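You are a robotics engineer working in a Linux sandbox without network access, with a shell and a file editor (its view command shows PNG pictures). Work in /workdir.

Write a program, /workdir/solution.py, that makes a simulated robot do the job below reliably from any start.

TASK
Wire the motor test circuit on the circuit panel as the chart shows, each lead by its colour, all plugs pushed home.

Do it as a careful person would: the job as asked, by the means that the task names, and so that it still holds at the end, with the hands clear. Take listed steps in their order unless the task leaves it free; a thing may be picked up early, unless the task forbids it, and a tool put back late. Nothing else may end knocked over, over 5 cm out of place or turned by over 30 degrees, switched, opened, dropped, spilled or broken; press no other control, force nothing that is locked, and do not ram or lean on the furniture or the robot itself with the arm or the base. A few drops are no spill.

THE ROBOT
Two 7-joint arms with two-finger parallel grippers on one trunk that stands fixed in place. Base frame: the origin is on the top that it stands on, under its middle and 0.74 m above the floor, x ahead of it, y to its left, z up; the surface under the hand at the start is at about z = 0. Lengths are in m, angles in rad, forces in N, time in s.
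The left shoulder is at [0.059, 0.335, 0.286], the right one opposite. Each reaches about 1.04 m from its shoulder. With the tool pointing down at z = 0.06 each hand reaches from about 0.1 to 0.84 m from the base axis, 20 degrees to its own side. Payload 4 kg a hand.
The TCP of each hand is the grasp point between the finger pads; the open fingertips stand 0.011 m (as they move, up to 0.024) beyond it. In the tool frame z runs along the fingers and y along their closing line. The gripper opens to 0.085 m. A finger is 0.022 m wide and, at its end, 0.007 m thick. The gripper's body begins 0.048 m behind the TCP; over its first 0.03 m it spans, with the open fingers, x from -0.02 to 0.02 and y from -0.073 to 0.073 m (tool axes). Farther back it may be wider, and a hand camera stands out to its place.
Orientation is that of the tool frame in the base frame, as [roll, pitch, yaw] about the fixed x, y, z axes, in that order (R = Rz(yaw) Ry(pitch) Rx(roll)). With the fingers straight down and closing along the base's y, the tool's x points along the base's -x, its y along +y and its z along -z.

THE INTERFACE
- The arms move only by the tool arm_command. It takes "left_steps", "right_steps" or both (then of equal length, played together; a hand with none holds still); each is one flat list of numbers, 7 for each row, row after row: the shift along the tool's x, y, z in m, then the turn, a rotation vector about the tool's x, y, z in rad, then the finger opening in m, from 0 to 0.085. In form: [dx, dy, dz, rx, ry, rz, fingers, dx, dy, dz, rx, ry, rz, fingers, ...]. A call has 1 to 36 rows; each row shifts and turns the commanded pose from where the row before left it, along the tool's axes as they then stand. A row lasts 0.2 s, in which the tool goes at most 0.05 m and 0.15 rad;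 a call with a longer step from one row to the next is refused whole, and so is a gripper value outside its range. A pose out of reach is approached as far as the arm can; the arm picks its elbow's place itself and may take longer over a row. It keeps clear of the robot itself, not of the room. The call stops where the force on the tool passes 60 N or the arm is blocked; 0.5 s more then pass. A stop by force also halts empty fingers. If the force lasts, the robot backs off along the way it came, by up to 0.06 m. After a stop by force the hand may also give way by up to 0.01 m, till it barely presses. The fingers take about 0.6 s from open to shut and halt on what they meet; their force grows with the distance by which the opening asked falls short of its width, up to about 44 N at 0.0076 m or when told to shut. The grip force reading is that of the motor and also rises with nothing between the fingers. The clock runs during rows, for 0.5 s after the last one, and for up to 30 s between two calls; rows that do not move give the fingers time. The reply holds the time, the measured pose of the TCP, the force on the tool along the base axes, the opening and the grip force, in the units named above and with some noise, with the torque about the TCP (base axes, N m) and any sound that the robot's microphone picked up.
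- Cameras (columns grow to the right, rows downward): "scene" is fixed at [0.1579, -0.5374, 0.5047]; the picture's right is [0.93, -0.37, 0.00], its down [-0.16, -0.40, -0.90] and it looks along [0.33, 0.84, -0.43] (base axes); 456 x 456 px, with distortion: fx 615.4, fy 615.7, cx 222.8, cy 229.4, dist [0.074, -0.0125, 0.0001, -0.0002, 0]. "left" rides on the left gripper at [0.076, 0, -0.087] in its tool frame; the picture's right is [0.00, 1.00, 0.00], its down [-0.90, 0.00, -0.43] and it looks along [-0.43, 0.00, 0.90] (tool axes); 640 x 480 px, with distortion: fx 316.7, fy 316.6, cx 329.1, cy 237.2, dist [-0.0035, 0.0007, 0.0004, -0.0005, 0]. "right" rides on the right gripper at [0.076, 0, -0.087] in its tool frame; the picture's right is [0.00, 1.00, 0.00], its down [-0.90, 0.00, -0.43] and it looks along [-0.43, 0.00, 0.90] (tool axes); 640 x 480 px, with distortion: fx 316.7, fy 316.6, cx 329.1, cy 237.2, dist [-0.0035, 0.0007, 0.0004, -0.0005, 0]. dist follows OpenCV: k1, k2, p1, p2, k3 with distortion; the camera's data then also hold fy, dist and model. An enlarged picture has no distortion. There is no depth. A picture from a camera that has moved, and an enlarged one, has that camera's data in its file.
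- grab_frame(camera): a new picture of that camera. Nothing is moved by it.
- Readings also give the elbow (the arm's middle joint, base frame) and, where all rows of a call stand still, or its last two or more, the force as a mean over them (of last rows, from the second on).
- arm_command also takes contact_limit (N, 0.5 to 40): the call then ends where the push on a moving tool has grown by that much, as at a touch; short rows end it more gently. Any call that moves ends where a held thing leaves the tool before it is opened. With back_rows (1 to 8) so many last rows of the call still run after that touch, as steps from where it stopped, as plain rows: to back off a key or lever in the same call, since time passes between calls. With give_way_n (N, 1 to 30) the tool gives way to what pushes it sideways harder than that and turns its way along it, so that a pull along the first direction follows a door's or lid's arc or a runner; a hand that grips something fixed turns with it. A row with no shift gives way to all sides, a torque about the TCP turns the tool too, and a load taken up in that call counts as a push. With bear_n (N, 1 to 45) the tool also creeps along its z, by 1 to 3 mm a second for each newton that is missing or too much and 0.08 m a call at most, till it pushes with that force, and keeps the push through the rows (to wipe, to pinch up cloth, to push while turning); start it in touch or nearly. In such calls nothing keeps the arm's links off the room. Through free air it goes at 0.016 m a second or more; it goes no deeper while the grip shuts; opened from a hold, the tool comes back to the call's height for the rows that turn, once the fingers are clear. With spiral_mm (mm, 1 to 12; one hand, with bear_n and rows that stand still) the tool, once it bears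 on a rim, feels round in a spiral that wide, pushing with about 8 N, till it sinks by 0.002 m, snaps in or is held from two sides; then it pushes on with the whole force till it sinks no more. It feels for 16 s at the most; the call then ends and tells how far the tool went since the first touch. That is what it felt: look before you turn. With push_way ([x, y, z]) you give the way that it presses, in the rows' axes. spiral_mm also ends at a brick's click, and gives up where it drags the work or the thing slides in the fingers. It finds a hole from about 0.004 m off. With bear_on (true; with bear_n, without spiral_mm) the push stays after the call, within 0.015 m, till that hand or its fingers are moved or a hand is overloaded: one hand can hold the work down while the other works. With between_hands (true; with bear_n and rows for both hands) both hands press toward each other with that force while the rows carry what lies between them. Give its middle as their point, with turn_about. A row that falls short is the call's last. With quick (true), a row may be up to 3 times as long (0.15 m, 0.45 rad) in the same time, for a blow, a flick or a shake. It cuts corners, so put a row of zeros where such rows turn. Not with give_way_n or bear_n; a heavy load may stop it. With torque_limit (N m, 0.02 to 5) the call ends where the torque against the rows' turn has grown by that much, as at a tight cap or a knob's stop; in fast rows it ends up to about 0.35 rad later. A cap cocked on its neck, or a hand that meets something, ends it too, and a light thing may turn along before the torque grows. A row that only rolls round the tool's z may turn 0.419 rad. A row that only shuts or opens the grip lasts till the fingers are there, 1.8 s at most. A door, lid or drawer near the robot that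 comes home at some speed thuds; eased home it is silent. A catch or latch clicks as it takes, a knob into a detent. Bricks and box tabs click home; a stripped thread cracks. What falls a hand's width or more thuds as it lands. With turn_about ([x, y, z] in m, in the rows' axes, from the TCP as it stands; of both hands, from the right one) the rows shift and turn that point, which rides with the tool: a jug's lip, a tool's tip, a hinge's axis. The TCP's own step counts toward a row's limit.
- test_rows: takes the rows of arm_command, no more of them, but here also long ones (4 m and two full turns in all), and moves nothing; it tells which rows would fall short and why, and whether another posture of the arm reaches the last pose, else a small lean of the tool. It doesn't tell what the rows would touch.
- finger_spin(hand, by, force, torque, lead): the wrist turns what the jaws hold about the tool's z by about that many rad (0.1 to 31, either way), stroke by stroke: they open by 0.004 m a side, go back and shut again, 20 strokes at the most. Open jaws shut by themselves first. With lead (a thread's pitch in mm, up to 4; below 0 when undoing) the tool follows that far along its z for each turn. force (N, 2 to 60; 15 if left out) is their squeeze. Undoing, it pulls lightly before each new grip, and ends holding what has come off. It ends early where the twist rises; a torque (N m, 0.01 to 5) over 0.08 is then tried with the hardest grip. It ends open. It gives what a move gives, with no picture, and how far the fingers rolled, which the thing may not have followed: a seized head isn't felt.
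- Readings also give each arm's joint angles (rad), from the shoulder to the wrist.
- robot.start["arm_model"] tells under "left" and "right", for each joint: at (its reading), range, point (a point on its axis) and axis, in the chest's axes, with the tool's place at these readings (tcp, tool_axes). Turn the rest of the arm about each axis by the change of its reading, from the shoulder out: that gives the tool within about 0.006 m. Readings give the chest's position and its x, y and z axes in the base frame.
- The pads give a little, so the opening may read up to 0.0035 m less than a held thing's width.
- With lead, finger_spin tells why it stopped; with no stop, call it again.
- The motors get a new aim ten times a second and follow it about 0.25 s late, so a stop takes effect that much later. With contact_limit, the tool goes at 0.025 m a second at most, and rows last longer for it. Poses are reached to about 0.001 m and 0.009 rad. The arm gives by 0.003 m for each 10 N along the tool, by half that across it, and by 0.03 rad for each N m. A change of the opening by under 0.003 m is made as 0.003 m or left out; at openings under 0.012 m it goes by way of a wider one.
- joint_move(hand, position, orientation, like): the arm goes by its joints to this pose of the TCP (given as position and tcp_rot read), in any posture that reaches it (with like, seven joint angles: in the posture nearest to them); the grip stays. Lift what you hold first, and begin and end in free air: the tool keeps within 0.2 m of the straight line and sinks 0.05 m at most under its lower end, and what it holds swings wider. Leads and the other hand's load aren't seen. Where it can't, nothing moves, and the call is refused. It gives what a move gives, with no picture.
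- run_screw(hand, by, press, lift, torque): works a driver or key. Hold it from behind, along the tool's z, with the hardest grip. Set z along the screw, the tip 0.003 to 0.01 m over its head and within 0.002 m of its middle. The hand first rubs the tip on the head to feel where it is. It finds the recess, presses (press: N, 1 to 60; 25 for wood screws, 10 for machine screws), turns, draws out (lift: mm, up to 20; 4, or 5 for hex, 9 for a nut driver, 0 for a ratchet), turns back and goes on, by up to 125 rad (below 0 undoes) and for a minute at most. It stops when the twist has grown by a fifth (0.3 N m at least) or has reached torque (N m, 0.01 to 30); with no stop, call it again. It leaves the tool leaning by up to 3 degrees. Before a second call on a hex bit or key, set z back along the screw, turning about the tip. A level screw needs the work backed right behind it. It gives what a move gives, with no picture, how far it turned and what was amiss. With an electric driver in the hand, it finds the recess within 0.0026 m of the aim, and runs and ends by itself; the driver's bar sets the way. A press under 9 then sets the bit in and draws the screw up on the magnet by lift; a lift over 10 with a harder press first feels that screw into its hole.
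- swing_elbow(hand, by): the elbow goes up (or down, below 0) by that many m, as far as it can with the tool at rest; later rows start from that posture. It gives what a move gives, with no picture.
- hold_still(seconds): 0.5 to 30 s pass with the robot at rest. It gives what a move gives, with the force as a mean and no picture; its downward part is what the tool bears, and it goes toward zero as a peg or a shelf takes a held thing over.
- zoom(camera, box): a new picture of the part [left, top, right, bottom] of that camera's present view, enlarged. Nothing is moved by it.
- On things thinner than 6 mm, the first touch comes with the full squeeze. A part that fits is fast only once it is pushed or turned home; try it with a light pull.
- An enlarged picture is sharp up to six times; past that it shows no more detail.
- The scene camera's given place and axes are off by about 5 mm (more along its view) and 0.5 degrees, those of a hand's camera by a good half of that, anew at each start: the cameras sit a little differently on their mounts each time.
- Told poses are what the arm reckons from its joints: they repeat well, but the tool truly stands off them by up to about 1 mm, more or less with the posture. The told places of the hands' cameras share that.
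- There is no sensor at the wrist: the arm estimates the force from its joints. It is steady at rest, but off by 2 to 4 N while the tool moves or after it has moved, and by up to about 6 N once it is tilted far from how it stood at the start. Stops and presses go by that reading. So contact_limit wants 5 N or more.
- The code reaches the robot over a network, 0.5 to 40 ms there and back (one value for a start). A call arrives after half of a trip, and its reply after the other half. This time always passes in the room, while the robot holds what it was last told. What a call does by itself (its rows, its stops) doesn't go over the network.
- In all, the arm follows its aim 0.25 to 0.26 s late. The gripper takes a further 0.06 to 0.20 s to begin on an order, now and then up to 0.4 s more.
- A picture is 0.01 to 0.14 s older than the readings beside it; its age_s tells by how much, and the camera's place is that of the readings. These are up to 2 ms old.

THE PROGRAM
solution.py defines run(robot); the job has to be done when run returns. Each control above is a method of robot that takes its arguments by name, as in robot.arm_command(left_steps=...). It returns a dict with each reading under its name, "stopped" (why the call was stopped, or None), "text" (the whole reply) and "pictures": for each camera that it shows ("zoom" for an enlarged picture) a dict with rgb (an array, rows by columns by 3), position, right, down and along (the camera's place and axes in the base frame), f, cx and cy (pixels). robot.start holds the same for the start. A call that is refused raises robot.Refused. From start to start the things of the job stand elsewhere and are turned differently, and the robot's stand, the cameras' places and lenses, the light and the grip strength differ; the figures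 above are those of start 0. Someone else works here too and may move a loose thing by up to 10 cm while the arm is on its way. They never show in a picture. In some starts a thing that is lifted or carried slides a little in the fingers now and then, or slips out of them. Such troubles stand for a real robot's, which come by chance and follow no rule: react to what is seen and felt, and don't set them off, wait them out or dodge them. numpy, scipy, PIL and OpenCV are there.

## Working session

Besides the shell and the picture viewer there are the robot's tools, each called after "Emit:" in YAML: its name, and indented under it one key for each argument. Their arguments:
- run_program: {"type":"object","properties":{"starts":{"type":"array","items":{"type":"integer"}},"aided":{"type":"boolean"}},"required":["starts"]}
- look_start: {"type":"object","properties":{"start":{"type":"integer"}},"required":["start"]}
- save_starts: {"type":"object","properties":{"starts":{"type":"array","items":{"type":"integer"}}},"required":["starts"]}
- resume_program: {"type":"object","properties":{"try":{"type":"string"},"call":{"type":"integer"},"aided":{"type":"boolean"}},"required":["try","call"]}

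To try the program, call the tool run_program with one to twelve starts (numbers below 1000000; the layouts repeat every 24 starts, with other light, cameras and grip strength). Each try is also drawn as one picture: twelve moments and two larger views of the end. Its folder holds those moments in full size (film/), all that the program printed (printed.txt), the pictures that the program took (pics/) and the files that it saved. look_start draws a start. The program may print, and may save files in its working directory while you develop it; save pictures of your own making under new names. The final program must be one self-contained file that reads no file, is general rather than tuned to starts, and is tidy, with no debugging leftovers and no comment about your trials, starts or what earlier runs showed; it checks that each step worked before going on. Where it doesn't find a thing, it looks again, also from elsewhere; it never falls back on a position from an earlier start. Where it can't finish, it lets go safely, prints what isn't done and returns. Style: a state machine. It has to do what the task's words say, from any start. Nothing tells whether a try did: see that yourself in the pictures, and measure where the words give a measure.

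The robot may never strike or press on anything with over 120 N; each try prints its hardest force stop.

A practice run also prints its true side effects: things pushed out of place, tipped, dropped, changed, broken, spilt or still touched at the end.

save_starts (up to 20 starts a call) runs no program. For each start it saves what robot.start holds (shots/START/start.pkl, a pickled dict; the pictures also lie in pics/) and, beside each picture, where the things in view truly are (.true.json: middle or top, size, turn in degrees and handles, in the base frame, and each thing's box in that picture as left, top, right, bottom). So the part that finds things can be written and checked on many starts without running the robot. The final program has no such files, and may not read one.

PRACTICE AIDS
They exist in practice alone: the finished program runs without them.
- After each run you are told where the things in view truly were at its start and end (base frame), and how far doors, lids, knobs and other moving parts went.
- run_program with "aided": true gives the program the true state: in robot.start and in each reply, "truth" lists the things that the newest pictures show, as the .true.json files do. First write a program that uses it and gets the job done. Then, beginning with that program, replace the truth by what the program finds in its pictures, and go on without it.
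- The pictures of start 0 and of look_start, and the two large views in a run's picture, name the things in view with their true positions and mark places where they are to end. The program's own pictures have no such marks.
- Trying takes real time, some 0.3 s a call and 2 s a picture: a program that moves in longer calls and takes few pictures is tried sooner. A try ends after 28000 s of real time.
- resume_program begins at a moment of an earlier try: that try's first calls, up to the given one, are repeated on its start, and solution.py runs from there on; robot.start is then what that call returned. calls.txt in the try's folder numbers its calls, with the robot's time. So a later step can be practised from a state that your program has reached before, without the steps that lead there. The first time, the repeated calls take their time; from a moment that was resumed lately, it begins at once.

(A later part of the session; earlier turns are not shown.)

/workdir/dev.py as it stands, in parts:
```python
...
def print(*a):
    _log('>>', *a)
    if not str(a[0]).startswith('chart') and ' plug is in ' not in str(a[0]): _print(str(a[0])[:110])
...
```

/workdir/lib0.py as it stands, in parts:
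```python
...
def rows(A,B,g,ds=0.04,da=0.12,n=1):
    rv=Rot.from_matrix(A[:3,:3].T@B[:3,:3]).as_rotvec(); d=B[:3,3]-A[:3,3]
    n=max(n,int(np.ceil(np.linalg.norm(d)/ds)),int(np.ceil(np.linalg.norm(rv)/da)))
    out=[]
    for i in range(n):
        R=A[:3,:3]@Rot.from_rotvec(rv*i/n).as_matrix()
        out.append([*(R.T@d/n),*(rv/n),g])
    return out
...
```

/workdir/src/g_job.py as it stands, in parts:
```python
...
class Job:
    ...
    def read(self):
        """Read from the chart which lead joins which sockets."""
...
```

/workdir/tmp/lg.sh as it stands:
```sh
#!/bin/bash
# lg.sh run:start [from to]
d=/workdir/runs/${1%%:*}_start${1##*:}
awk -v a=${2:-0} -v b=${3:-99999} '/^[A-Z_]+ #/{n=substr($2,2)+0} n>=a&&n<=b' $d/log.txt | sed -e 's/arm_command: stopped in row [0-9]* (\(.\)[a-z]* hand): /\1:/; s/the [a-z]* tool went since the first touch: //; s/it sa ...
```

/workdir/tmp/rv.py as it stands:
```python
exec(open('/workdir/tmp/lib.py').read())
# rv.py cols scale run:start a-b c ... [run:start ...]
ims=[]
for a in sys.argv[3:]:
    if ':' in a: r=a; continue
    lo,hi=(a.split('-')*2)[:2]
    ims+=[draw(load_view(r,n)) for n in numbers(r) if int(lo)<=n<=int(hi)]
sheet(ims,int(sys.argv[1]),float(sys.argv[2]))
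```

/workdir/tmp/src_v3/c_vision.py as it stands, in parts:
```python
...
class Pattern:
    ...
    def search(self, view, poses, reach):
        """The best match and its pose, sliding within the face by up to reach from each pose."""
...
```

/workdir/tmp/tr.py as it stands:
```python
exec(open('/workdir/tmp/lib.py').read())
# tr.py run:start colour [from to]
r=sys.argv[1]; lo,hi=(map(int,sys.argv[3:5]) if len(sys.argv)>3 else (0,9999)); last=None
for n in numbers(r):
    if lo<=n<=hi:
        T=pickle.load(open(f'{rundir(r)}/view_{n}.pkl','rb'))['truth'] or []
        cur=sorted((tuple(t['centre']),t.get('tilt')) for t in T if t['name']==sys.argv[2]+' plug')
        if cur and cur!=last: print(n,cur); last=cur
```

```bash
cd /workdir; python - <<'P'
import glob,re,collections
C=collections.Counter(); rows=[]
for d in sorted(glob.glob('/workdir/runs/01[3-9]*')+glob.glob('/workdir/runs/02[01]*')):
    try: L=open(d+'/log.txt').read().split('\n')
    except: continue
    pr=[];held=''
    for l in L:
        if l.startswith('   held ['): held=l; pr=[]
        if l.startswith('   probe'): pr.append(l.split()[1:])
        if l.startswith('   feel'):
            m=re.search(r'tilt (\d+)/(\d+)',held); e=re.search(r'err \[(.*?)\]',held)
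            C[len(pr)]+=1
            if m: rows.append((len(pr),int(m[2])))
            if len(pr)>1: print(d[-11:],l.split()[1],m and m[0],e and e[1],len(pr),[p[2] for p in pr][:8],pr[-1][:2])
print(sorted(C.items()))
T=collections.defaultdict(list)
for n,t in rows: T[t].append(n)
print({t:(len(v),sum(x>1 for x in v)) for t,v in sorted(T.items())})
P
```

```text
015_start10 True tilt 87/1 0.2 0.6 0.6 2 ['15.5', '12.2'] ['1.2', '0.4']
015_start10 True tilt 90/6  1.4 -0.2  1.4 3 ['15.9', '16.9', '12.7'] ['-1.3', '0.4']
015_start11 True tilt 90/2 0.  0.1 0.9 3 ['15.4', '16.6', '12.2'] ['-1.6', '0.4']
015_start11 True tilt 89/3 0.3 0.9 0.3 3 ['14.4', '16.5', '12.6'] ['-1.5', '0.2']
015_start11 True tilt 89/4 -0.5 -0.2  0.2 5 ['15.4', '16.5', '15.4', '16.7', '12.1'] ['-1.6', '0.3']
015_start14 True tilt 89/2 -0.5  0.2  0.4 2 ['15.9', '12.7'] ['0.6', '0.1']
015_start15 True tilt 87/2  0.2 -0.2  0.5 2 ['16.0', '12.9'] ['0.3', '0.1']
015_start15 True tilt 86/2 -0.4 -0.5  0.5 2 ['15.3', '12.7'] ['0.8', '-0.2']
015_start15 True tilt 84/2  1.3 -0.5  0.2 3 ['16.8', '16.8', '12.6'] ['-2.2', '0.4']
015_start15 True tilt 87/2  0.4  0.1 -0.2 2 ['14.9', '12.5'] ['0.4', '-0.2']
/015_start4 True tilt 86/2 0.4 0.6 1.2 2 ['17.3', '12.6'] ['1.5', '-0.1']
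/015_start4 True tilt 87/2 1.  0.1 1.2 3 ['17.4', '17.5', '12.7'] ['-1.4', '0.6']
/015_start8 True tilt 87/2  0.2 -0.2  0.7 3 ['16.1', '16.1', '12.5'] ['-0.8', '0.2']
/015_start8 True tilt 89/2 -1.6  0.  -1.4 3 ['15.0', '15.2', '11.5'] ['-2.4', '0.3']
/015_start8 True tilt 88/2 -0.5 -0.5  0.6 2 ['15.5', '12.4'] ['1.1', '0.0']
/020_start8 True tilt 90/3  0.2 -0.5  0.9 3 ['15.0', '17.0', '12.1'] ['-1.5', '0.4']
/020_start8 True tilt 88/1 0.4 0.5 0.3 2 ['15.6', '12.6'] ['0.2', '0.3']
021_start12 True tilt 89/1  0.2 -0.3  1.8 9 ['16.8', '17.5', '15.7', '17.4', '16.2', '16.2', '17.4', '17.3'] ['-1.5', '0.5']
021_start13 True tilt 88/1 -0.2 -0.5  1.2 2 ['15.1', '12.7'] ['0.6', '-0.1']
021_start16 True tilt 88/2 -0.2 -0.2  0.9 3 ['15.9', '15.9', '12.8'] ['-1.2', '-0.3']
021_start16 True tilt 87/2 -0.1 -0.3  0.6 2 ['15.9', '12.5'] ['0.5', '-0.5']
021_start16 True tilt 88/1 -0.1  0.   0.3 2 ['15.5', '12.9'] ['0.8', '-0.1']
021_start17 True tilt 87/2 -0.6 -0.7  1.2 2 ['15.2', '12.5'] ['-0.5', '0.1']
021_start17 True tilt 86/2 -0.1  0.4  0.  2 ['15.3', '12.6'] ['0.7', '0.3']
021_start17 True tilt 89/5 0.5 0.1 0.7 13 ['16.2', '16.0', '16.0', '15.6', '15.4', '15.4', '15.2', '15.2'] ['-1.9', '-2.0']
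021_start18 True tilt 88/1 -0.2 -0.2  0.4 3 ['16.3', '16.9', '12.3'] ['-0.9', '-0.4']
021_start18 True tilt 88/9 -0.4  0.1  0.6 9 ['15.7', '16.3', '14.7', '16.2', '15.9', '14.7', '15.4', '16.1'] ['-2.0', '0.1']
021_start20 True tilt 87/2 0.1 1.2 0.4 2 ['16.0', '12.8'] ['0.9', '0.4']
021_start20 True tilt 87/1 -0.4  0.4  1.3 6 ['15.3', '15.6', '16.7', '16.8', '15.9', '12.5'] ['-0.5', '-0.5']
021_start20 True tilt 86/1 -0.4  0.6  0.5 2 ['16.5', '12.9'] ['1.0', '0.0']
021_start21 True tilt 90/2 -1.   0.6 -0.8 3 ['15.3', '15.3', '12.0'] ['-2.3', '0.2']
021_start21 True tilt 89/3 -1.3 -0.6 -0.7 4 ['15.1', '15.3', '14.9', '14.1'] ['-0.8', '0.5']
021_start21 True tilt 87/2 -1.1 -0.7 -0.9 3 ['15.3', '15.3', '11.3'] ['-1.9', '0.3']
021_start21 True tilt 88/2 -1.  -0.2  1.7 3 ['16.4', '16.4', '13.1'] ['-0.7', '-0.3']
021_start22 True tilt 89/6 0.5 0.2 0.2 3 ['14.7', '16.1', '12.2'] ['-1.7', '-0.3']
021_start22 True tilt 88/1  0.5 -0.5  0.2 6 ['16.1', '16.3', '15.1', '16.0', '15.7', '12.0'] ['-1.2', '-0.5']
021_start22 True tilt 85/3  0.1 -0.2  0.7 2 ['15.4', '12.3'] ['0.7', '0.1']
021_start22 True tilt 86/2 -0.1 -0.2 -0.2 2 ['14.6', '12.2'] ['0.8', '0.0']
021_start23 True tilt 87/1 -0.   0.4  0.1 2 ['15.9', '12.3'] ['0.5', '-0.0']
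021_start23 True tilt 89/3 -0.2  0.   0.8 6 ['17.4', '17.5', '15.8', '17.5', '16.1', '12.6'] ['-0.8', '-0.4']
[(0, 77), (1, 101), (2, 18), (3, 14), (4, 1), (5, 1), (6, 3), (9, 2), (13, 1)]
{0: (8, 0), 1: (63, 10), 2: (95, 20), 3: (28, 5), 4: (10, 1), 5: (4, 1), 6: (4, 2), 7: (1, 0), 8: (1, 0), 9: (1, 1), 18: (1, 0), 22: (1, 0), 43: (1, 0)}
```

```bash
cd /workdir; W=330 tmp/lg.sh 021:21 0 560 | grep -v "^APPROACH.*err \[[^>]*$" | cut -c1-330
```

```text
SURVEY#0
CALIBRATE#4 | cal rms 0.032 [12, 12, 12, 12, 12, 12]
READ#17
WATCH#19 | blue METER - [0.206 0.411 0.006] az 167 el 0 m 0.51 ('left', 1, 20, 0, 10, 0.007) True
HAND_OVER#37 |>> hand_over: the hands cannot meet
LAY_DOWN#40
WATCH#44 | blue METER - [0.251 0.418 0.006] az 178 el 0 m 0.51 ('left', -1, 10, 0, 0, 0.007) True
HAND_OVER#58 | meet (0, 20) | held a89 d1 m 0.41 err [-0.1 -1.5 -0.2]
INSERT#68 | held not seen | held not seen | held a20 d0 m 0.65 err [-1. 0.6 -0.8] | p15.3 | p15.3 | p12.0 | snap | home True [-2. 0.8 -0.9]
WATCH#94 | blue MOTOR + [0.286 0.336 0.006] az 50 el 0 m 0.30 ('left', 1, 0, 8, 0, 0.007) True
HAND_OVER#115 | meet (0, 20) | held a83 d3 m 0.57 err [-0.4 -1.5 -0.5] | meet (0, 20) | held a83 d0 m 0.56 err [-0.1 -0.6 -0.3]
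INSERT#131 | held a21 d1 m 0.74 err [-1.3 -0.6 -0.7] | p15.1 | p15.3 | p14.9 | p14.1 | snap | home True [-1.7 0.4 -1.5]
WATCH#149 | yellow SWITCH 1 [0.412 0.52 0.006] az -165 el 0 m 0.64 ('left', 1, 0, 0, 0, 0.007) True
HAND_OVER#159 | meet (0, 20) | held a89 d1 m 0.67 err [ 0.9 -1.4 0.6]
INSERT#169 | held a23 d3 m 0.61 err [-0.8 -0.7 1.5] | p12.6 | #178 r:sank ['[0.0001, -0.0003, -0.0066]'] | #179 arm_command: [] | #180 arm_command: ['heard: snap'] | home True [ 2. 1.8 -6.3]
LET_STAND#180 |>> let_stand: the right hand did not arrive (it fell short)
WATCH#185 | yellow METER + [0.405 0.436 0.006] az 72 el -15 m 0.59 ('left', 1, 10, 0, 0, 0.007) True
HAND_OVER#195 | meet (0, 20) | held a104 d24 m 0.61 err [-0.2 -0.7 0.8] | meet (0, 20) | held a106 d2 m 0.55 err [-1.9 -1.2 0.1]
INSERT#208 | held a17 d2 m 0.63 err [-1.1 -0.7 -0.9] | p15.3 | p15.3 | p11.3 | snap | home True [-1.7 0.4 -1. ]
WATCH#223 | red BATTERY + [0.244 0.571 0.006] az -174 el 0 m 0.66 ('left', 1, 0, 0, 0, 0.007) True
HAND_OVER#234 | meet (0, 20) | held a88 d2 m 0.52 err [-0.5 -1.3 0.7]
INSERT#244 | held a24 d4 m 0.69 err [-0.3 -0.6 1.2] | p12.7 | snap | home True [0.8 0.2 0.5]
WATCH#255 | red SWITCH 2 [0.321 0.459 0.006] az 111 el 0 m 0.60 ('left', 1, 0, 0, 0, 0.007) True
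HAND_OVER#269 | meet (0, 20) | held a80 d0 m 0.68 err [-0.6 -1.3 0.8]
INSERT#279 | held a19 d1 m 0.77 err [-1. 0.2 2. ] | p13.5 | snap | home True [-1.3 0.3 0.7]
WATCH#290 | green BATTERY - [0.343 0.397 0.006] az 179 el 0 m 0.54 ('left', 1, 10, 0, 0, 0.007) True
HAND_OVER#302 | meet (0, 20) | held a79 d1 m 0.55 err [-0.2 -0.6 -0.5]
INSERT#312 | held a13 d2 m 0.72 err [-1. -0.2 1.7] | p16.4 | p16.4 | p13.1 | snap | home True [-0.8 -0.6 1.1]
WATCH#330 | green MOTOR - [0.339 0.365 0.006] az 67 el 0 m 0.53 ('left', 1, 0, 0, 0, 0.007) True
PICK#340 | #344 l:the held thing left the tool; [] | w 0.0 |>> pick: the left hand did not arrive (stopped in row 2 (left hand): the held thing left the tool; the commanded pose is now the measured one)
WATCH#347 | green MOTOR - [0.336 0.359 0.015] az 59 el -64 m 0.39 ('left', 1, 20, 0, 0, 0.007) True
APPROACH#351 | again 3 None | again 2 None | [0.336 0.359 0.015] az 59 el -64 m 0.39 err [-2. -1.3 14.2] |>> approach: the green plug is not where it was seen
WATCH#360 | green MOTOR - [0.339 0.365 0.006] az 67 el 0 m 0.53 ('left', -1, 0, 0, 0, 0.007) True
LAY_DOWN#376
WATCH#380 | green MOTOR - [0.36 0.415 0.006] az 68 el 0 m 0.53 ('left', 1, 0, 0, 0, 0.007) True
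HAND_OVER#393 | meet (0, 20) | held not seen | meet (-60, 20) | held not seen | meet (60, 20) | held a84 d6 m 0.60 err [-0.2 -1.2 0.3]
INSERT#414 | panel? [255.9 155.2] -98.8 | panel? [255.9 155.2] -98.8 | held not seen | held a17 d2 m 0.36 err [-1.1 0.6 -0.5] | p11.8 | snap | home True [-0.3 1.2 -1.9]
WATCH#436 | green MOTOR - [0.36 0.413 0.006] az 67 el 0 m 0.65 ('left', 1, 0, 0, 0, 0.007) True
INSPECT#436 | panel? [255.9 155.4] -98.8 | stands blue None | stands blue None | stands yellow None | stands yellow None | stands red 0.5 | stands red None | stands green None | stands green None | panel? [255.9 155.4] -98.8 | stands blue 14.0 | stands blue None | stands yellow None | stands yellow 15.5 | stands red 7.5 | stands
PRESS#506 | panel? [255.9 155.4] -98.8 | #512 r:the force on the tool change [] |>> press: the right hand did not arrive (stopped in row 13 (right hand): touch by as much as was asked; the commanded pose now lies on the row's line, as far along as the tool got)
WATCH#515
INSPECT#515 | stands blue 2.5 | stands yellow 4.5 | stands red 2.0 | stands yellow 2.0
PRESS#522 | panel? [257.7 147.6] -96.1 | #528 arm_command: ['[-0.0003, -0.006, 0.0015]'] | #529 arm_command: [] | #530 arm_command: [] | home False [ 0.7 -2.3 -6.7] | #531 arm_command: ['heard: pop'] |>> press: the right hand did not arrive (it fell short)
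WATCH#534
INSPECT#534 | stands blue None
WATCH#539 | joints [-1.491, -0.01, -0.197, 1.963, -0.325, 1.726, -1.707] [0.068, 0.522, -0.654, 2.398, 1.21, -0.459, -0.3] [0.0539, 0.325, 0.7069] [0.266, -0.323, 0.653] | #545 r:the arm was blocked; the comm [] |>> watch: the right hand did not arrive (stopped in row 8 (right hand): the arm was blocked; the commanded pose is no
WATCH#548 | blue METER - [ 0.209 -0.031 0.006] az -49 el 0 m 0.40 ('right', 1, 0, 0, 0, 0.012) False | cpu 25
APPROACH#556 | again 3 None | again 2 None | [ 0.209 -0.031 0.006] az -49 el 0 m 0.40 err [ 13.4 -106.6 -44.5] |>> approach: the blue plug is not where it was seen
```

```bash
cd /workdir; for c in red yellow blue green; do python tmp/tr.py 021:21 $c 425 520 | head -4; done; grep -A30 "^INSERT #414" runs/021_start21/log.txt | head -12; python tmp/rv.py 4 0.6 021:21 391-392 394-445 | tail -1
```

```text
425 [((0.284, 0.134, 0.05), 0), ((0.303, 0.253, 0.05), 0)]
440 [((0.287, 0.128, 0.05), 0), ((0.3, 0.247, 0.05), 0)]
425 [((0.198, 0.182, 0.05), 0), ((0.289, 0.168, 0.05), 0)]
440 [((0.199, 0.172, 0.05), 0), ((0.291, 0.162, 0.05), 0)]
518 [((0.2, 0.172, 0.05), 1), ((0.291, 0.162, 0.05), 0)]
425 [((0.185, 0.097, 0.05), 0), ((0.193, 0.148, 0.05), 0)]
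440 [((0.19, 0.086, 0.05), 0), ((0.196, 0.138, 0.05), 0)]
425 [((0.18, 0.062, 0.123), 2), ((0.297, 0.219, 0.051), 0)]
427 [((0.181, 0.063, 0.123), 2), ((0.297, 0.219, 0.051), 0)]
440 [((0.186, 0.052, 0.05), 1), ((0.297, 0.213, 0.051), 1)]
INSERT #414 t=734
   panel? [255.9 155.2] -98.8
   panel? [255.9 155.2] -98.8
   panel [256.1 155.6] -98.8
   held not seen
   panel [255.9 155.4] -98.8
   held [ 3.6 40.1] ang 17 moved [-0.4  2.1] 2 m 0.36 w 10.9 err [-1.1  0.6 -0.5] tilt 88/2
   probe -0.9 -0.1 11.8
   feel True cam -69
  #433 arm_command: stopped in row 6 (right hand): it sank and bears again, or i ['the right tool went since the first touch: [0.0001, 0.0001, -0.0122]', 'heard: snap']
   home True [-0.3  1.2 -1.9] F [ 0.4  0.  -0.7]
LET_STAND #433 t=760
```

View /workdir/tmp/a.png

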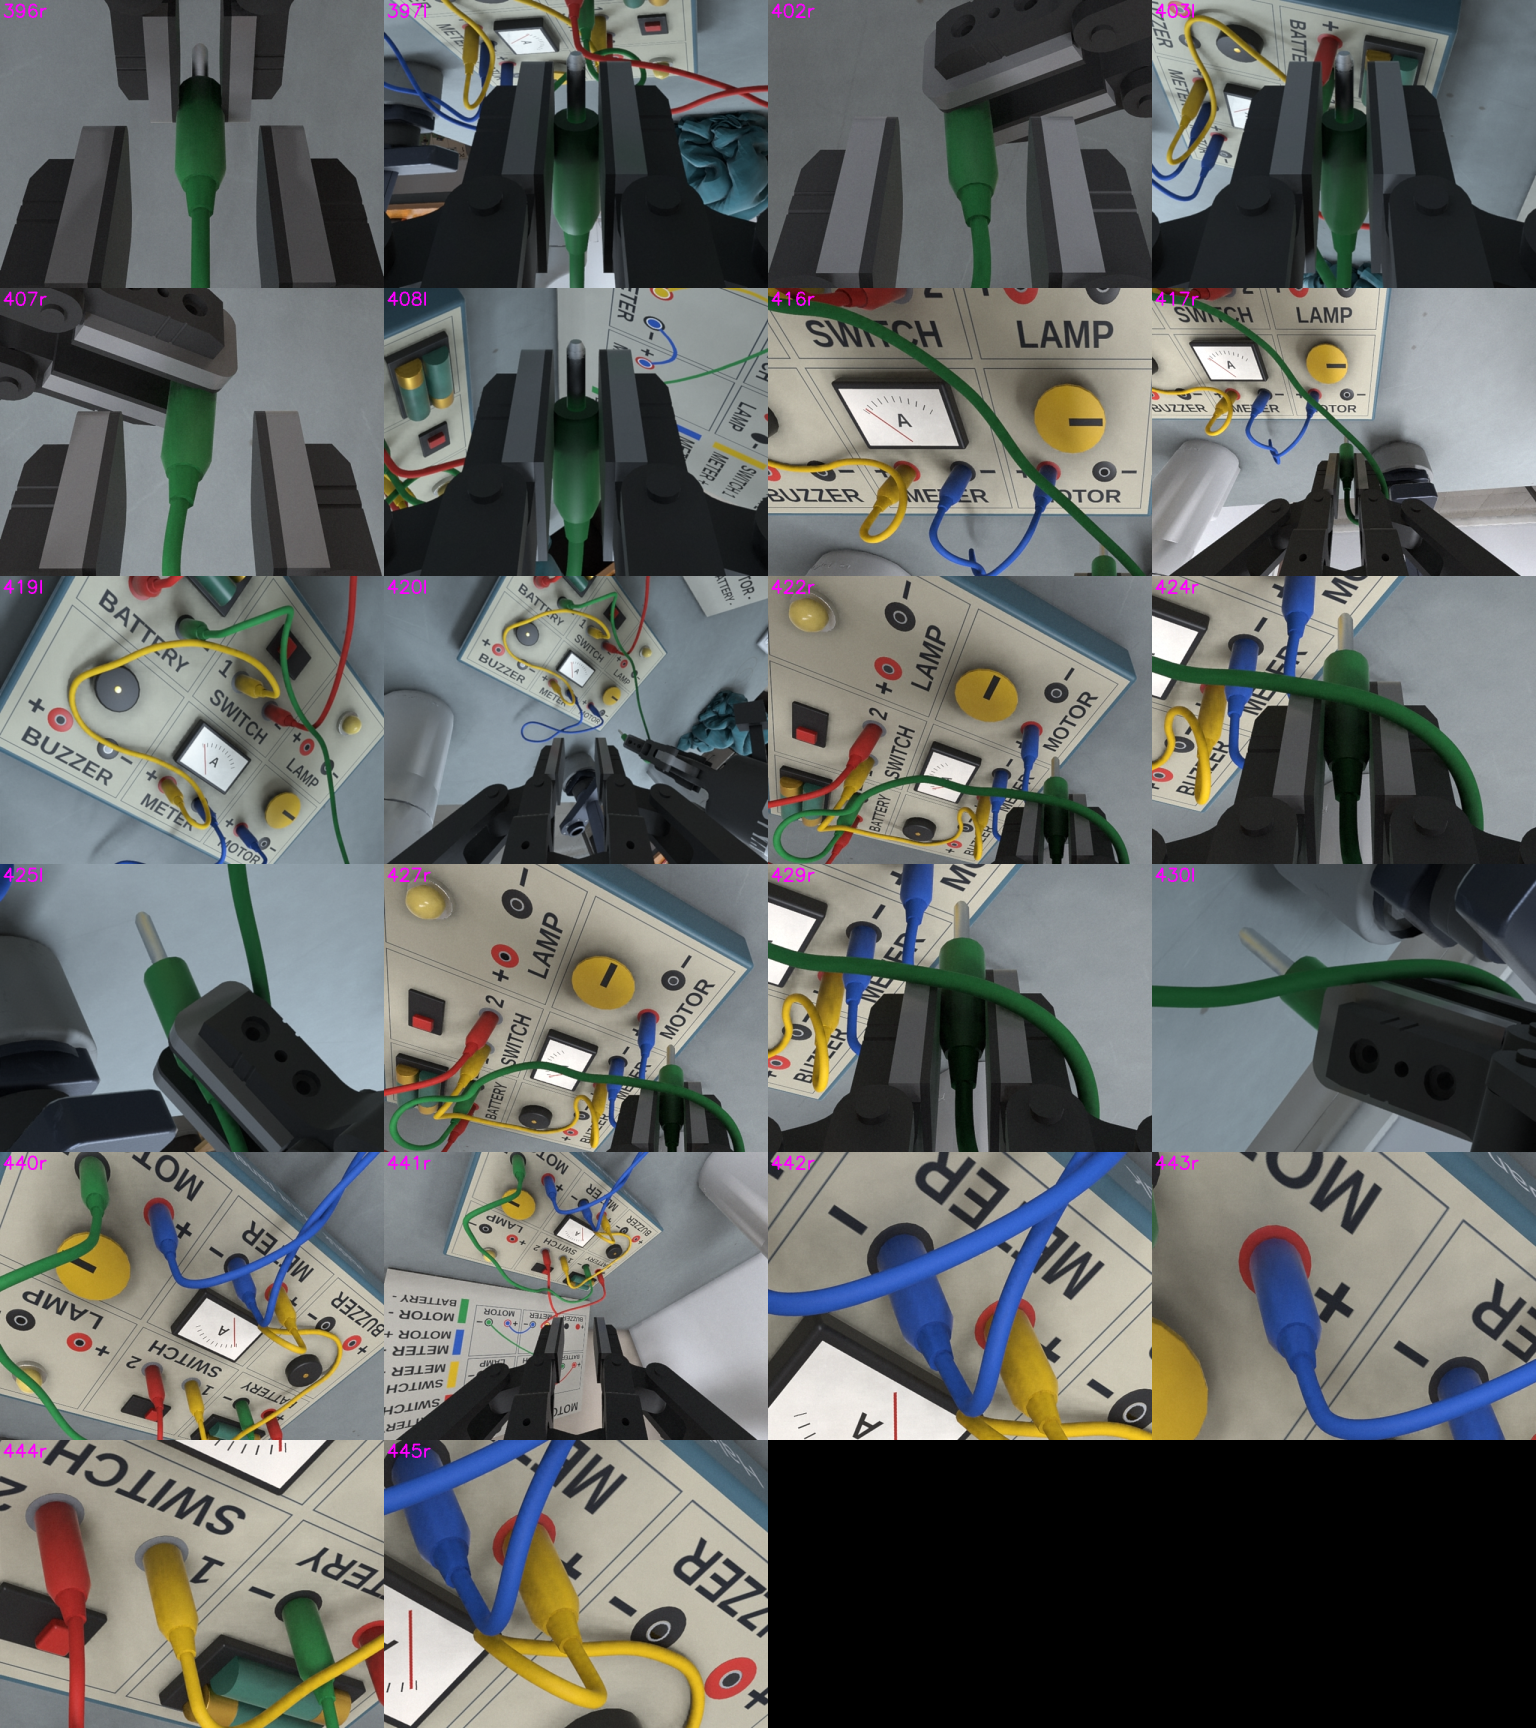

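```bash
cd /workdir; sed -n 1,225p src/c_vision.py; sed -n 15,45p src/a_geometry.py
```

```text
# ---------------------------------------------------------------- pictures

# Hue, half the range of hue, and saturation of each lead.
COLOURS = {"red": (2, 19, 0.62), "yellow": (46, 19, 0.68), "green": (122, 32, 0.5), "blue": (222, 17, 0.6)}


class Camera:
    """A camera at one place, and the boxes that hide things from it."""

    def __init__(self, pose, screens, focus=317.0, middle=(329, 237), size=(640, 480)):
        self.pose, self.screens = pose, screens
        self.focus, self.middle, self.size = focus, np.array(middle), np.array(size)

    @property
    def eye(self):
        return self.pose[:3, 3]

    def project(self, points):
        seen = (points - self.eye) @ self.pose[:3, :3]
        return self.middle + self.focus * seen[..., :2] / np.maximum(seen[..., 2:], MM)

    def at_height(self, pixels, height):
        flat = (pixels - self.middle) / self.focus
        ray = np.concatenate([flat, np.ones_like(flat[..., :1])], -1) @ self.pose[:3, :3].T
        return self.eye + ray * (height - self.eye[2]) / np.minimum(ray[..., 2:], -0.01)

    def pixel_size(self, point):
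        return np.maximum((point - self.eye) @ self.pose[:3, 2], 0.02) / self.focus

    def shows(self, points):
        """Which of the points are in the picture and not hidden."""
        pixels = self.project(points)
        seen = ((pixels > 1) & (pixels < self.size - 2)).all(-1)
        for pose, boxes in self.screens:
            eye = place(inverse(pose), self.eye)
            rays = place(inverse(pose), points) - eye + 1e-9
            for low, high in boxes - eye:
                if (low > 0).any() or (high < 0).any():
                    a, b = low / rays, high / rays
                    enter, leave = np.minimum(a, b).max(-1), np.maximum(a, b).min(-1)
                    seen &= (enter > leave) | (enter > 1) | (leave < 0)
        return seen


class View(Camera):
    """A picture from the camera that sits at mount on a tool."""

    def __init__(self, picture, tool, mount, screens):
        self.rgb, self.tool = picture["rgb"].astype(np.float32), tool
        super().__init__(tool @ mount, screens, picture["f"], (picture["cx"], picture["cy"]),
                         self.rgb.shape[1::-1])
        self.whiteness = self.rgb.min(-1)
        self.tints = {}

    def sample(self, image, points):
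        """The image's values at rows and columns of points; zero outside the picture."""
        return cv2.remap(image, self.project(points).astype(np.float32), None, cv2.INTER_LINEAR)

    def in_sight(self, depth=0.2):
        """For each pixel, whether it sees as far as this depth, or down to the table."""
        pixels = np.stack(np.meshgrid(*(np.arange(2, n, 5.0) for n in self.size)), -1)
        flat = (pixels - self.middle) / self.focus
        rays = np.concatenate([flat, np.ones_like(flat[..., :1])], -1) @ self.pose[:3, :3].T
        points = self.eye + rays * np.minimum(depth, self.eye[2] / np.maximum(-rays[..., 2:], 0.01))
        return cv2.resize(self.shows(points).astype(np.float32), tuple(self.size))

    def tint(self, colour, blur=1.0, close=False):
        """For each pixel, from 0 to 1, how much it has of a lead's colour.

        In a close view the gloss on a plug shows, so that a paler colour counts in full.
        """
        blur = round(max(blur, 0.4), 1)
        if (colour, close) not in self.tints:
            hue, width, full = COLOURS[colour]
            smooth = cv2.GaussianBlur(self.rgb, (0, 0), 1.3 if close else 0.7)
            h, s, v = cv2.split(cv2.cvtColor(smooth, cv2.COLOR_RGB2HSV))
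            gate = np.exp(-np.square(np.square(((h - hue + 180) % 360 - 180) / width)))
            full *= 0.58 if close else 1
            self.tints[colour, close] = np.clip((s * v / (v + 5) - 0.12) / (full - 0.12), 0, 1) * gate
        if (colour, close, blur) not in self.tints:
            self.tints[colour, close, blur] = cv2.GaussianBlur(self.tints[colour, close], (0, 0), blur)
        return self.tints[colour, close, blur]

    def foreign(self, colour):
        """For each pixel, how much it has of the colours of the other leads."""
        if colour not in self.tints:
            self.tints[colour] = np.max([self.tint(other) for other in COLOURS if other != colour], axis=0)
        return self.tints[colour]


def grid(xs, ys):
    x, y = np.meshgrid(xs, ys)
    return np.stack([x, y, np.zeros_like(x)], -1)


# ---------------------------------------------------------------- walls, panel and chart

def find_wall(views, facings, offsets, span, least):
    """The straight foot of a wall as (normal, offset), or None.

    It lies across one of the azimuths facings, within offsets, and the least length of it has
    to be seen within span.
    """
    distances = np.arange(*offsets, 0.003)
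    points = grid(distances, np.arange(*span, 0.006))
    bare = [cv2.erode(view.in_sight(1.0), np.ones((9, 9))) - 2 * sum(view.tint(colour, 2) for colour in COLOURS)
            for view in views]
    best = 0.035, None
    for facing in facings:
        line = place(on_table(0, 0, np.radians(facing)), points)
        shade = np.log(np.vstack([view.sample(view.rgb, line) for view in views]) + 5)
        seen = np.vstack([view.sample(mask, line) for view, mask in zip(views, bare)]) > 0.6
        step, seen = shade[:, 4:] - shade[:, :-4], seen[:, 4:] & seen[:, :-4]
        usable = seen.sum(0) * 0.006 > least
        if usable.any():
            step = np.nanmedian(np.where(seen[..., None], step, np.nan)[:, usable], axis=0)
            strength = np.abs(step.mean(1)) + 4 * step.std(1)
            if strength.max() > best[0]:
                best = strength.max(), (heading(facing), distances[1:-3][usable][strength.argmax()])
    return best[1]


class Pattern:
    """The light and dark places of a flat face that is fixed to a thing on the table."""

    STEP = 0.003

    def __init__(self, face, low, high, marks):
        self.face = face
        self.points = grid(*(np.arange(a, b, self.STEP) for a, b in zip(low, high)))
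        fine = grid(*(np.arange(3 * n) * MM + a - MM for a, n in zip(low, self.points.shape[1::-1])))
        shade = np.full(fine.shape[:2], 0.62, np.float32)
        for x, y, half_x, half_y, value in marks:
            shade[(np.abs(fine[..., 0] - x) < half_x) & (np.abs(fine[..., 1] - y) < half_y)] = value
        shade = cv2.resize(shade, self.points.shape[1::-1], interpolation=cv2.INTER_AREA)
        self.detail = self.detail_of(shade, np.ones_like(shade))

    @staticmethod
    def detail_of(shade, seen):
        sharp, soft = (cv2.GaussianBlur(shade * seen, (0, 0), blur)
                       / (cv2.GaussianBlur(seen, (0, 0), blur) + 1e-6) for blur in (0.9, 6))
        return (sharp / (soft + 1e-6) - 1) * seen

    def search(self, view, poses, reach):
        """The best match and its pose, sliding within the face by up to reach from each pose."""
        low, high = self.points[0, 0, :2] - reach, self.points[-1, -1, :2] + reach
        points = grid(*(np.arange(a, b + MM, self.STEP) for a, b in zip(low, high)))
        blur = 0.4 * self.STEP / view.pixel_size(poses[len(poses) // 2][:3, 3])
        image = np.dstack([cv2.GaussianBlur(view.whiteness, (0, 0), max(blur, 0.5)), view.in_sight()])
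        best = -1, None
        for pose in poses:
            shade, seen = cv2.split(view.sample(image, place(pose @ self.face, points)))
            detail = self.detail_of(shade, (seen > 0.99).astype(np.float32))
            detail += 0.01 * np.resize(np.float32([1, -1, 0]), detail.shape)
            match = cv2.matchTemplate(detail, self.detail, cv2.TM_CCOEFF_NORMED)
            row, column = np.unravel_index(match.argmax(), match.shape)
            if match.max() > best[0]:
                slide = self.face[:3, :3] @ (points[row, column] - self.points[0, 0])
                best = match.max(), pose @ motion(slide * (1, 1, 0))
        return best


def drawing_marks(middle, scale):
    """The sockets and the names under them, as they stand on the panel and on the chart."""
    marks = [(x, y, 0.0066, 0.0066, 0.6 if "SWITCH" in name else 0.3) for name, (x, y, _) in SOCKETS.items()]
    marks += [(x, (0.012, -0.080)[index // 3], 0.0045 * len(part), 0.005, 0.65)
              for index, (part, (x, *_)) in enumerate(zip(PARTS, PART_PLACES))]
    return [(middle[0] + scale * x, middle[1] + scale * y, scale * a, scale * b, value)
            for x, y, a, b, value in marks]


PANEL_PATTERN = Pattern(PANEL_FACE, -PANEL_HALF - 0.008, PANEL_HALF + 0.008, [
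    (0, 0, *PANEL_HALF, 0.4), (0, 0, *PANEL_HALF - 0.003, 1), *drawing_marks((0, 0), 1),
    *((*part, 0.3) for part in PART_PLACES), (*PART_PLACES[4] - (0, 0, 0.003, 0.003), 1.3)])
CHART_PATTERN = Pattern(CHART_FACE, (-0.21, 0.01), (0.21, 0.255), [
    (0, 0.15, 0.22, 0.15, 1), *drawing_marks(DRAWING_MIDDLE, DRAWING_SCALE),
    *((0.101, y, 0.0064, 0.0224, 0.25) for y in 0.058 + 0.0573 * np.arange(4)),
    *((0.155, y, 0.04, 0.006, 0.65) for y in 0.046 + 0.028 * np.arange(8))])


def find_discs(view, face, middles, radius, reach=0.005):
    """Where the discs that should be near these middles on a face are in the picture; NaN if unsure."""
    step = 0.25 * MM
    count = int((radius + reach) / step) + 9
    patch = grid(*[np.arange(-count, count + 1) * step] * 2)
    out = (np.linalg.norm(patch, axis=-1) - radius) / (0.55 * MM)
    kernel = out * np.exp(-out ** 2 / 2)
    kernel = np.where(kernel > 0, kernel / kernel[kernel > 0].sum(), -kernel / kernel[kernel < 0].sum())
    ring = np.array([heading(a) for a in range(0, 360, 10)]) * [[[radius - MM]], [[radius + MM]]]
    found = np.full((len(middles), 2), np.nan)
    for index, middle in enumerate(middles):
        if not view.shows(place(face, middle + ring[1])).all():
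            continue
        shade = view.sample(view.whiteness, place(face, middle + patch))
        fit = cv2.filter2D(shade, -1, kernel)
        near = np.where(np.linalg.norm(patch, axis=-1) < reach, fit, -np.inf)
        row, column = np.unravel_index(near.argmax(), near.shape)
        spot = middle + patch[row, column]
        for axis, (a, b, c) in enumerate((fit[row, column - 1:column + 2], fit[row - 1:row + 2, column])):
            spot[axis] += step * np.clip((c - a) / (4 * b - 2 * a - 2 * c + 1e-6), -1, 1)
        inner, outer = view.sample(view.whiteness, place(face, spot + ring))
        if (outer - inner).min() > 0.05 * np.median(outer) and outer.min() > 0.7 * np.median(outer):
            found[index] = view.project(place(face, spot))
    return found


def fit_pose(view, pose, points, pixels, least=3):
    """The pose on the table that brings a thing's points to these pixels; None if they disagree."""
    good = ~np.isnan(pixels[:, 0])
    if good.sum() < least:
        return None
    size = view.pixel_size(pose[:3, 3]) / MM

    def misses(change):
        seen = view.project(place(pose @ on_table(*change), points[good]))
        return np.append(size * (seen - pixels[good]), 30 * change[2])

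    fit = least_squares(misses, np.zeros(3), loss="soft_l1", f_scale=0.5, x_scale=0.01)
    return pose @ on_table(*fit.x) if np.median(np.abs(fit.fun)) < 0.9 else None


SOCKET_POINTS = np.array(list(SOCKETS.values()))
DOT_POINTS = DRAWING_MIDDLE + DRAWING_SCALE * SOCKET_POINTS * (1, 1, 0)


from scipy.spatial.transform import Rotation

MM = 0.001
UP = np.array([0.0, 0.0, 1.0])
OTHER = {"left": "right", "right": "left"}

# The panel, in its own axes: x to its right, y to its far edge, z up from the table.
PANEL_HALF = np.array([0.136, 0.099])
FACE = 0.040
PARTS = ("BATTERY", "SWITCH", "LAMP", "BUZZER", "METER", "MOTOR")
SOCKETS = {
    f"{part} {('12' if part == 'SWITCH' else '+-')[pole]}": np.array(
        [0.0861 * (index % 3 - 1) + 0.034 * (pole - 0.5), (0.031, -0.061)[index // 3], FACE])
    for index, part in enumerate(PARTS) for pole in (0, 1)}
COLLAR = 0.0075
# Middle and half size of the part that belongs to each pair of sockets.
PART_PLACES = MM * np.array([(-86, 68, 30, 17), (0, 68, 16, 10), (86, 68, 8, 8),
                             (-86, -24, 13, 13), (0, -24, 27, 18), (86, -24, 17, 17)])

# The chart is a leaning card with a drawing of the panel; its origin is under its middle.
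CHART_WIDTH, CHART_LENGTH, CHART_SLOPE = 0.42, 0.30, np.radians(62)
DRAWING_MIDDLE, DRAWING_SCALE = np.array([-0.0592, 0.1442, 0]), 1.106

PIN, PLUG_BODY, SLEEVE = 0.016, 0.035, 0.011
FINGERTIP = 0.024


class Trouble(Exception):
    """A step did not work."""
```

```bash
cd /workdir; sed -n 225,313p src/c_vision.py; grep -n "^def " src/a_geometry.py
```

```text
def turned(pose, degrees):
    return [pose @ on_table(0, 0, np.radians(each)) for each in degrees]


def search_panel(view, near=None):
    """The panel's rough pose from anywhere on the table or from near a pose, or None."""
    if near is None:
        _, near = PANEL_PATTERN.search(view, turned(on_table(0.3, 0.05, -np.pi / 2), range(-60, 61, 5)),
                                       (0.4, 0.33))
    match, pose = PANEL_PATTERN.search(view, turned(near, np.arange(-3, 3.1, 1)), 0.021)
    return pose if match > 0.4 else None


def panel_collars(view, pose):
    return find_discs(view, pose, SOCKET_POINTS, COLLAR)


def locate_panel(view, last=None):
    """The panel's exact pose from its sockets, or None."""
    collars = None if last is None else panel_collars(view, last)
    if last is not None and (pose := fit_pose(view, last, SOCKET_POINTS, collars)) is not None:
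        return pose
    if (rough := search_panel(view)) is not None:
        if (pose := fit_pose(view, rough, SOCKET_POINTS, panel_collars(view, rough))) is not None:
            return pose
    pose = None if last is None else fit_pose(view, last, SOCKET_POINTS, collars, least=2)
    return pose if pose is not None and gap(pose, last)[0] < 0.003 else None


def search_chart(view):
    """The chart's rough pose, or None."""
    poses = [on_table(0, 0, np.radians(yaw)) @ motion((0, offset, 0))
             for yaw in range(-110, -69, 5) for offset in np.arange(0.34, 0.66, 0.012)]
    _, near = CHART_PATTERN.search(view, poses, (0.45, 0.003))
    poses = [pose @ motion((0, offset, 0)) for pose in turned(near, np.arange(-4, 4.1, 1))
             for offset in np.arange(-0.012, 0.0121, 0.003)]
    match, pose = CHART_PATTERN.search(view, poses, (0.021, 0.003))
    return pose if match > 0.35 else None


def read_chart(view, chart):
    """For each lead's colour the names of its two sockets, or None.

    A socket in use is drawn as a dot of the lead's colour with a light ring round it.
    """
    face = chart @ CHART_FACE
    circle = np.array([heading(a) for a in range(0, 360, 15)])
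    spots = grid(*[np.arange(-0.005, 0.0051, 0.0005)] * 2).reshape(-1, 1, 3)
    tints = {colour: view.tint(colour) for colour in COLOURS}
    wiring = {colour: [] for colour in COLOURS}
    for name, dot in zip(SOCKETS, DOT_POINTS):
        if not view.shows(place(face, dot + 0.007 * circle)).all():
            return None
        core, ring, rim, card = (view.sample(view.whiteness, place(face, dot + spots + radius * circle))
                                 for radius in (0.003, 0.0054, 0.0071, 0.0095))
        best = (card - rim - core).mean(1).argmax()
        if np.median(ring[best] - core[best]) > 0.2 * np.median(card[best]):
            inside = place(face, dot + spots[best] + 0.002 * circle)[None]
            amounts = {colour: view.sample(tint, inside).mean() for colour, tint in tints.items()}
            colour = max(amounts, key=amounts.get)
            if amounts[colour] < 0.4:
                return None
            wiring[colour].append(name)
    return wiring if all(len(ends) == 2 for ends in wiring.values()) else None


def calibrate(sightings, panel):
    """The hands' camera mounts and the panel's pose from (hand, view, collar pixels) sightings.

    Each view may stand a little off its told place. The last result is the typical miss.
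    """
    spreads = np.r_[np.tile(np.repeat([0.004, 0.008], 3), 2), np.ones(3), np.full(3 * len(sightings), 0.7 * MM)]

    def unpack(x):
        mounts = {hand: CAMERA @ motion(*x[6 * i:6 * i + 6].reshape(2, 3)) for i, hand in enumerate(OTHER)}
        return mounts, panel @ on_table(*x[12:15])

    def misses(x):
        mounts, pose = unpack(x)
        out = [x / spreads]
        for (hand, view, pixels), offset in zip(sightings, x[15:].reshape(-1, 3)):
            view.pose, good = shifted(view.tool, offset) @ mounts[hand], ~np.isnan(pixels[:, 0])
            points = place(pose, SOCKET_POINTS[good])
            out.append(((view.project(points) - pixels[good]) * view.pixel_size(points)[:, None]).ravel() / 1e-4)
        return np.concatenate(out)

    fit = least_squares(misses, np.zeros(len(spreads)), loss="soft_l1", f_scale=2, x_scale=0.003)
    return (*unpack(fit.x), 1e-4 * np.median(np.abs(fit.fun[len(spreads):])))
48:def unit(vector):
52:def heading(degrees, down=0.0):
58:def azimuth(vector):
62:def angle_between(a, b):
66:def rotate(vector, axis, degrees):
70:def across(vector, axis):
75:def frame(origin, z, x):
84:def motion(shift=(0, 0, 0), turn=(0, 0, 0)):
91:def on_table(x, y, yaw):
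95:def shifted(pose, offset):
101:def inverse(pose):
105:def place(pose, points):
109:def turn_of(matrix):
113:def gap(a, b):
119:def box_distance(points, boxes):
127:def segment_distance(points, a, b):
132:def box_points(boxes, spacing):
142:def tilt_and_yaw(pose):
150:def sweep(start, end, pace=0.04, long_way=False):
167:def chain(*poses, pace=0.025):
171:def climb(score, start, spread, rounds=12, crowd=120):
```

```bash
cd /workdir; W=260 tmp/lg.sh 021:23 | grep -v "^APPROACH.*err \[[^>]*$" | awk 'NR<=62' | cut -c1-260 | sed -n 20,62p; grep -c "^LAY_DOWN" runs/021_start23/log.txt
```

```text
WATCH#200 | red SWITCH 2 [0.199 0.125 0.006] az 135 el 0 m 0.55 ('left', -1, 10, 0, 0, 0.007) True
HAND_OVER#210 | meet (-80, 20) | held a-81 d1 m 0.80 err [-0.1 -0.5 0. ]
INSERT#221 | held a18 d2 m 0.76 err [ 0.1 -0. 1.2] | p12.3 | snap | home True [ 0.2 -0.1 0.7]
WATCH#233 | green BATTERY - [0.349 0.089 0.006] az 177 el 0 m 0.55 ('left', 1, 0, 0, 0, 0.007) True
HAND_OVER#245 | meet (0, 20) | held a90 d1 m 0.59 err [-0.7 -1. -0.1]
INSERT#257 | panel? [ 294.3 -113.4] -104.1 | held a17 d3 m 0.70 err [-0. 0.4 0.1] | p15.9 | p12.3 | #272 r:sank ['[-0.0005, 0.0005, -0.0091]'] | #273 arm_command: ['heard: snap'] | home True [ 1. 0.3 -6.2]
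WATCH#276 | green MOTOR - [0.362 0.097 0.006] az 83 el -17 m 0.53 ('left', 1, 10, 0, 0, 0.007) True
HAND_OVER#289 | meet (0, 20) | held a76 d4 m 0.47 err [-0.6 -0. -0.4]
INSERT#298 | panel? [ 294.8 -113.1] -104.0 | held a14 d1 m 0.54 err [-0.5 0.2 0.8] | panel? [ 294.7 -113.2] -104.0 | held a13 d1 m 0.58 err [-0.2 0. 0.8] | p17.4 | p17.5 | p15.8 | p17.5 | p16.1 | p12.6 | snap | home True [-0.4 -0.3 0.1]
WATCH#332 | green MOTOR - [0.362 0.097 0.005] az 84 el -14 m 0.46 ('left', 1, 10, 0, 0, 0.007) True
INSPECT#332 | stands blue 0.0 | stands blue 4.5 | stands yellow None | stands yellow 1.5 | stands red -1.5 | stands red 1.0 | stands green 1.0 | stands green 1.0
WATCH#344 | yellow SWITCH 1 [ 0.436 -0.106 0.008] az 50 el -21 m 0.52 ('left', 1, 20, 0, 0, 0.034) False
LAY_DOWN#364
WATCH#368 | yellow SWITCH 1 [0.359 0.127 0.006] az 95 el 0 m 0.59 ('left', 1, 20, 0, 0, 0.007) True | cpu 8
HAND_OVER#380 | meet (0, 10) | held a60 d11 m 0.66 err [-1.7 -0.7 0.3] |>> hand_over: the hands cannot meet
LAY_DOWN#389
WATCH#393 | yellow SWITCH 1 [0.271 0.155 0.006] az 84 el -13 m 0.60 ('left', 1, 20, 0, 0, 0.022) False | cpu 6
LAY_DOWN#405
WATCH#409 | yellow SWITCH 1 [0.27 0.152 0.006] az 84 el 0 m 0.60 ('left', 1, 0, 0, 0, 0.022) False | cpu 8
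LAY_DOWN#420
WATCH#424 | yellow SWITCH 1 [0.272 0.149 0.006] az 85 el 0 m 0.59 ('left', 1, 0, 0, 0, 0.022) False | cpu 8
LAY_DOWN#434
WATCH#438 | yellow SWITCH 1 [0.272 0.149 0.006] az 85 el 0 m 0.61 ('left', 1, 0, 0, 0, 0.022) False | cpu 8
LAY_DOWN#448
WATCH#452 | yellow SWITCH 1 [0.271 0.148 0.006] az 85 el 0 m 0.60 ('left', 1, 0, 0, 0, 0.022) False | cpu 8
LAY_DOWN#462
WATCH#466 | yellow SWITCH 1 [0.272 0.149 0.006] az 86 el 0 m 0.60 ('left', 1, 0, 0, 0, 0.022) False | cpu 7
LAY_DOWN#476
WATCH#480 | yellow SWITCH 1 [0.272 0.149 0.006] az 85 el 0 m 0.60 ('left', 1, 0, 0, 0, 0.022) False | cpu 8
LAY_DOWN#490
WATCH#494 | yellow SWITCH 1 [0.272 0.148 0.006] az 85 el 0 m 0.60 ('left', 1, 0, 0, 0, 0.022) False | cpu 7
LAY_DOWN#504
WATCH#508 | yellow SWITCH 1 [0.273 0.15 0.006] az 84 el 0 m 0.60 ('left', 1, 0, 0, 0, 0.022) False | cpu 8
LAY_DOWN#518
WATCH#522 | yellow SWITCH 1 [0.273 0.151 0.006] az 84 el 0 m 0.60 ('left', 1, 0, 0, 0, 0.022) False | cpu 8
LAY_DOWN#533
WATCH#537 | yellow SWITCH 1 [0.271 0.148 0.006] az 86 el 0 m 0.60 ('left', 1, 0, 0, 0, 0.022) False | cpu 7
LAY_DOWN#547
WATCH#551 | yellow SWITCH 1 [0.272 0.148 0.006] az 86 el 0 m 0.61 ('left', 1, 0, 0, 0, 0.022) False | cpu 7
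LAY_DOWN#561
WATCH#565 | yellow SWITCH 1 [0.273 0.149 0.006] az 86 el 0 m 0.60 ('left', 1, 0, 0, 0, 0.022) False | cpu 8
LAY_DOWN#575
WATCH#579 | yellow SWITCH 1 [0.272 0.149 0.006] az 86 el 0 m 0.60 ('left', 1, 0, 0, 0, 0.022) False | cpu 7
55
```

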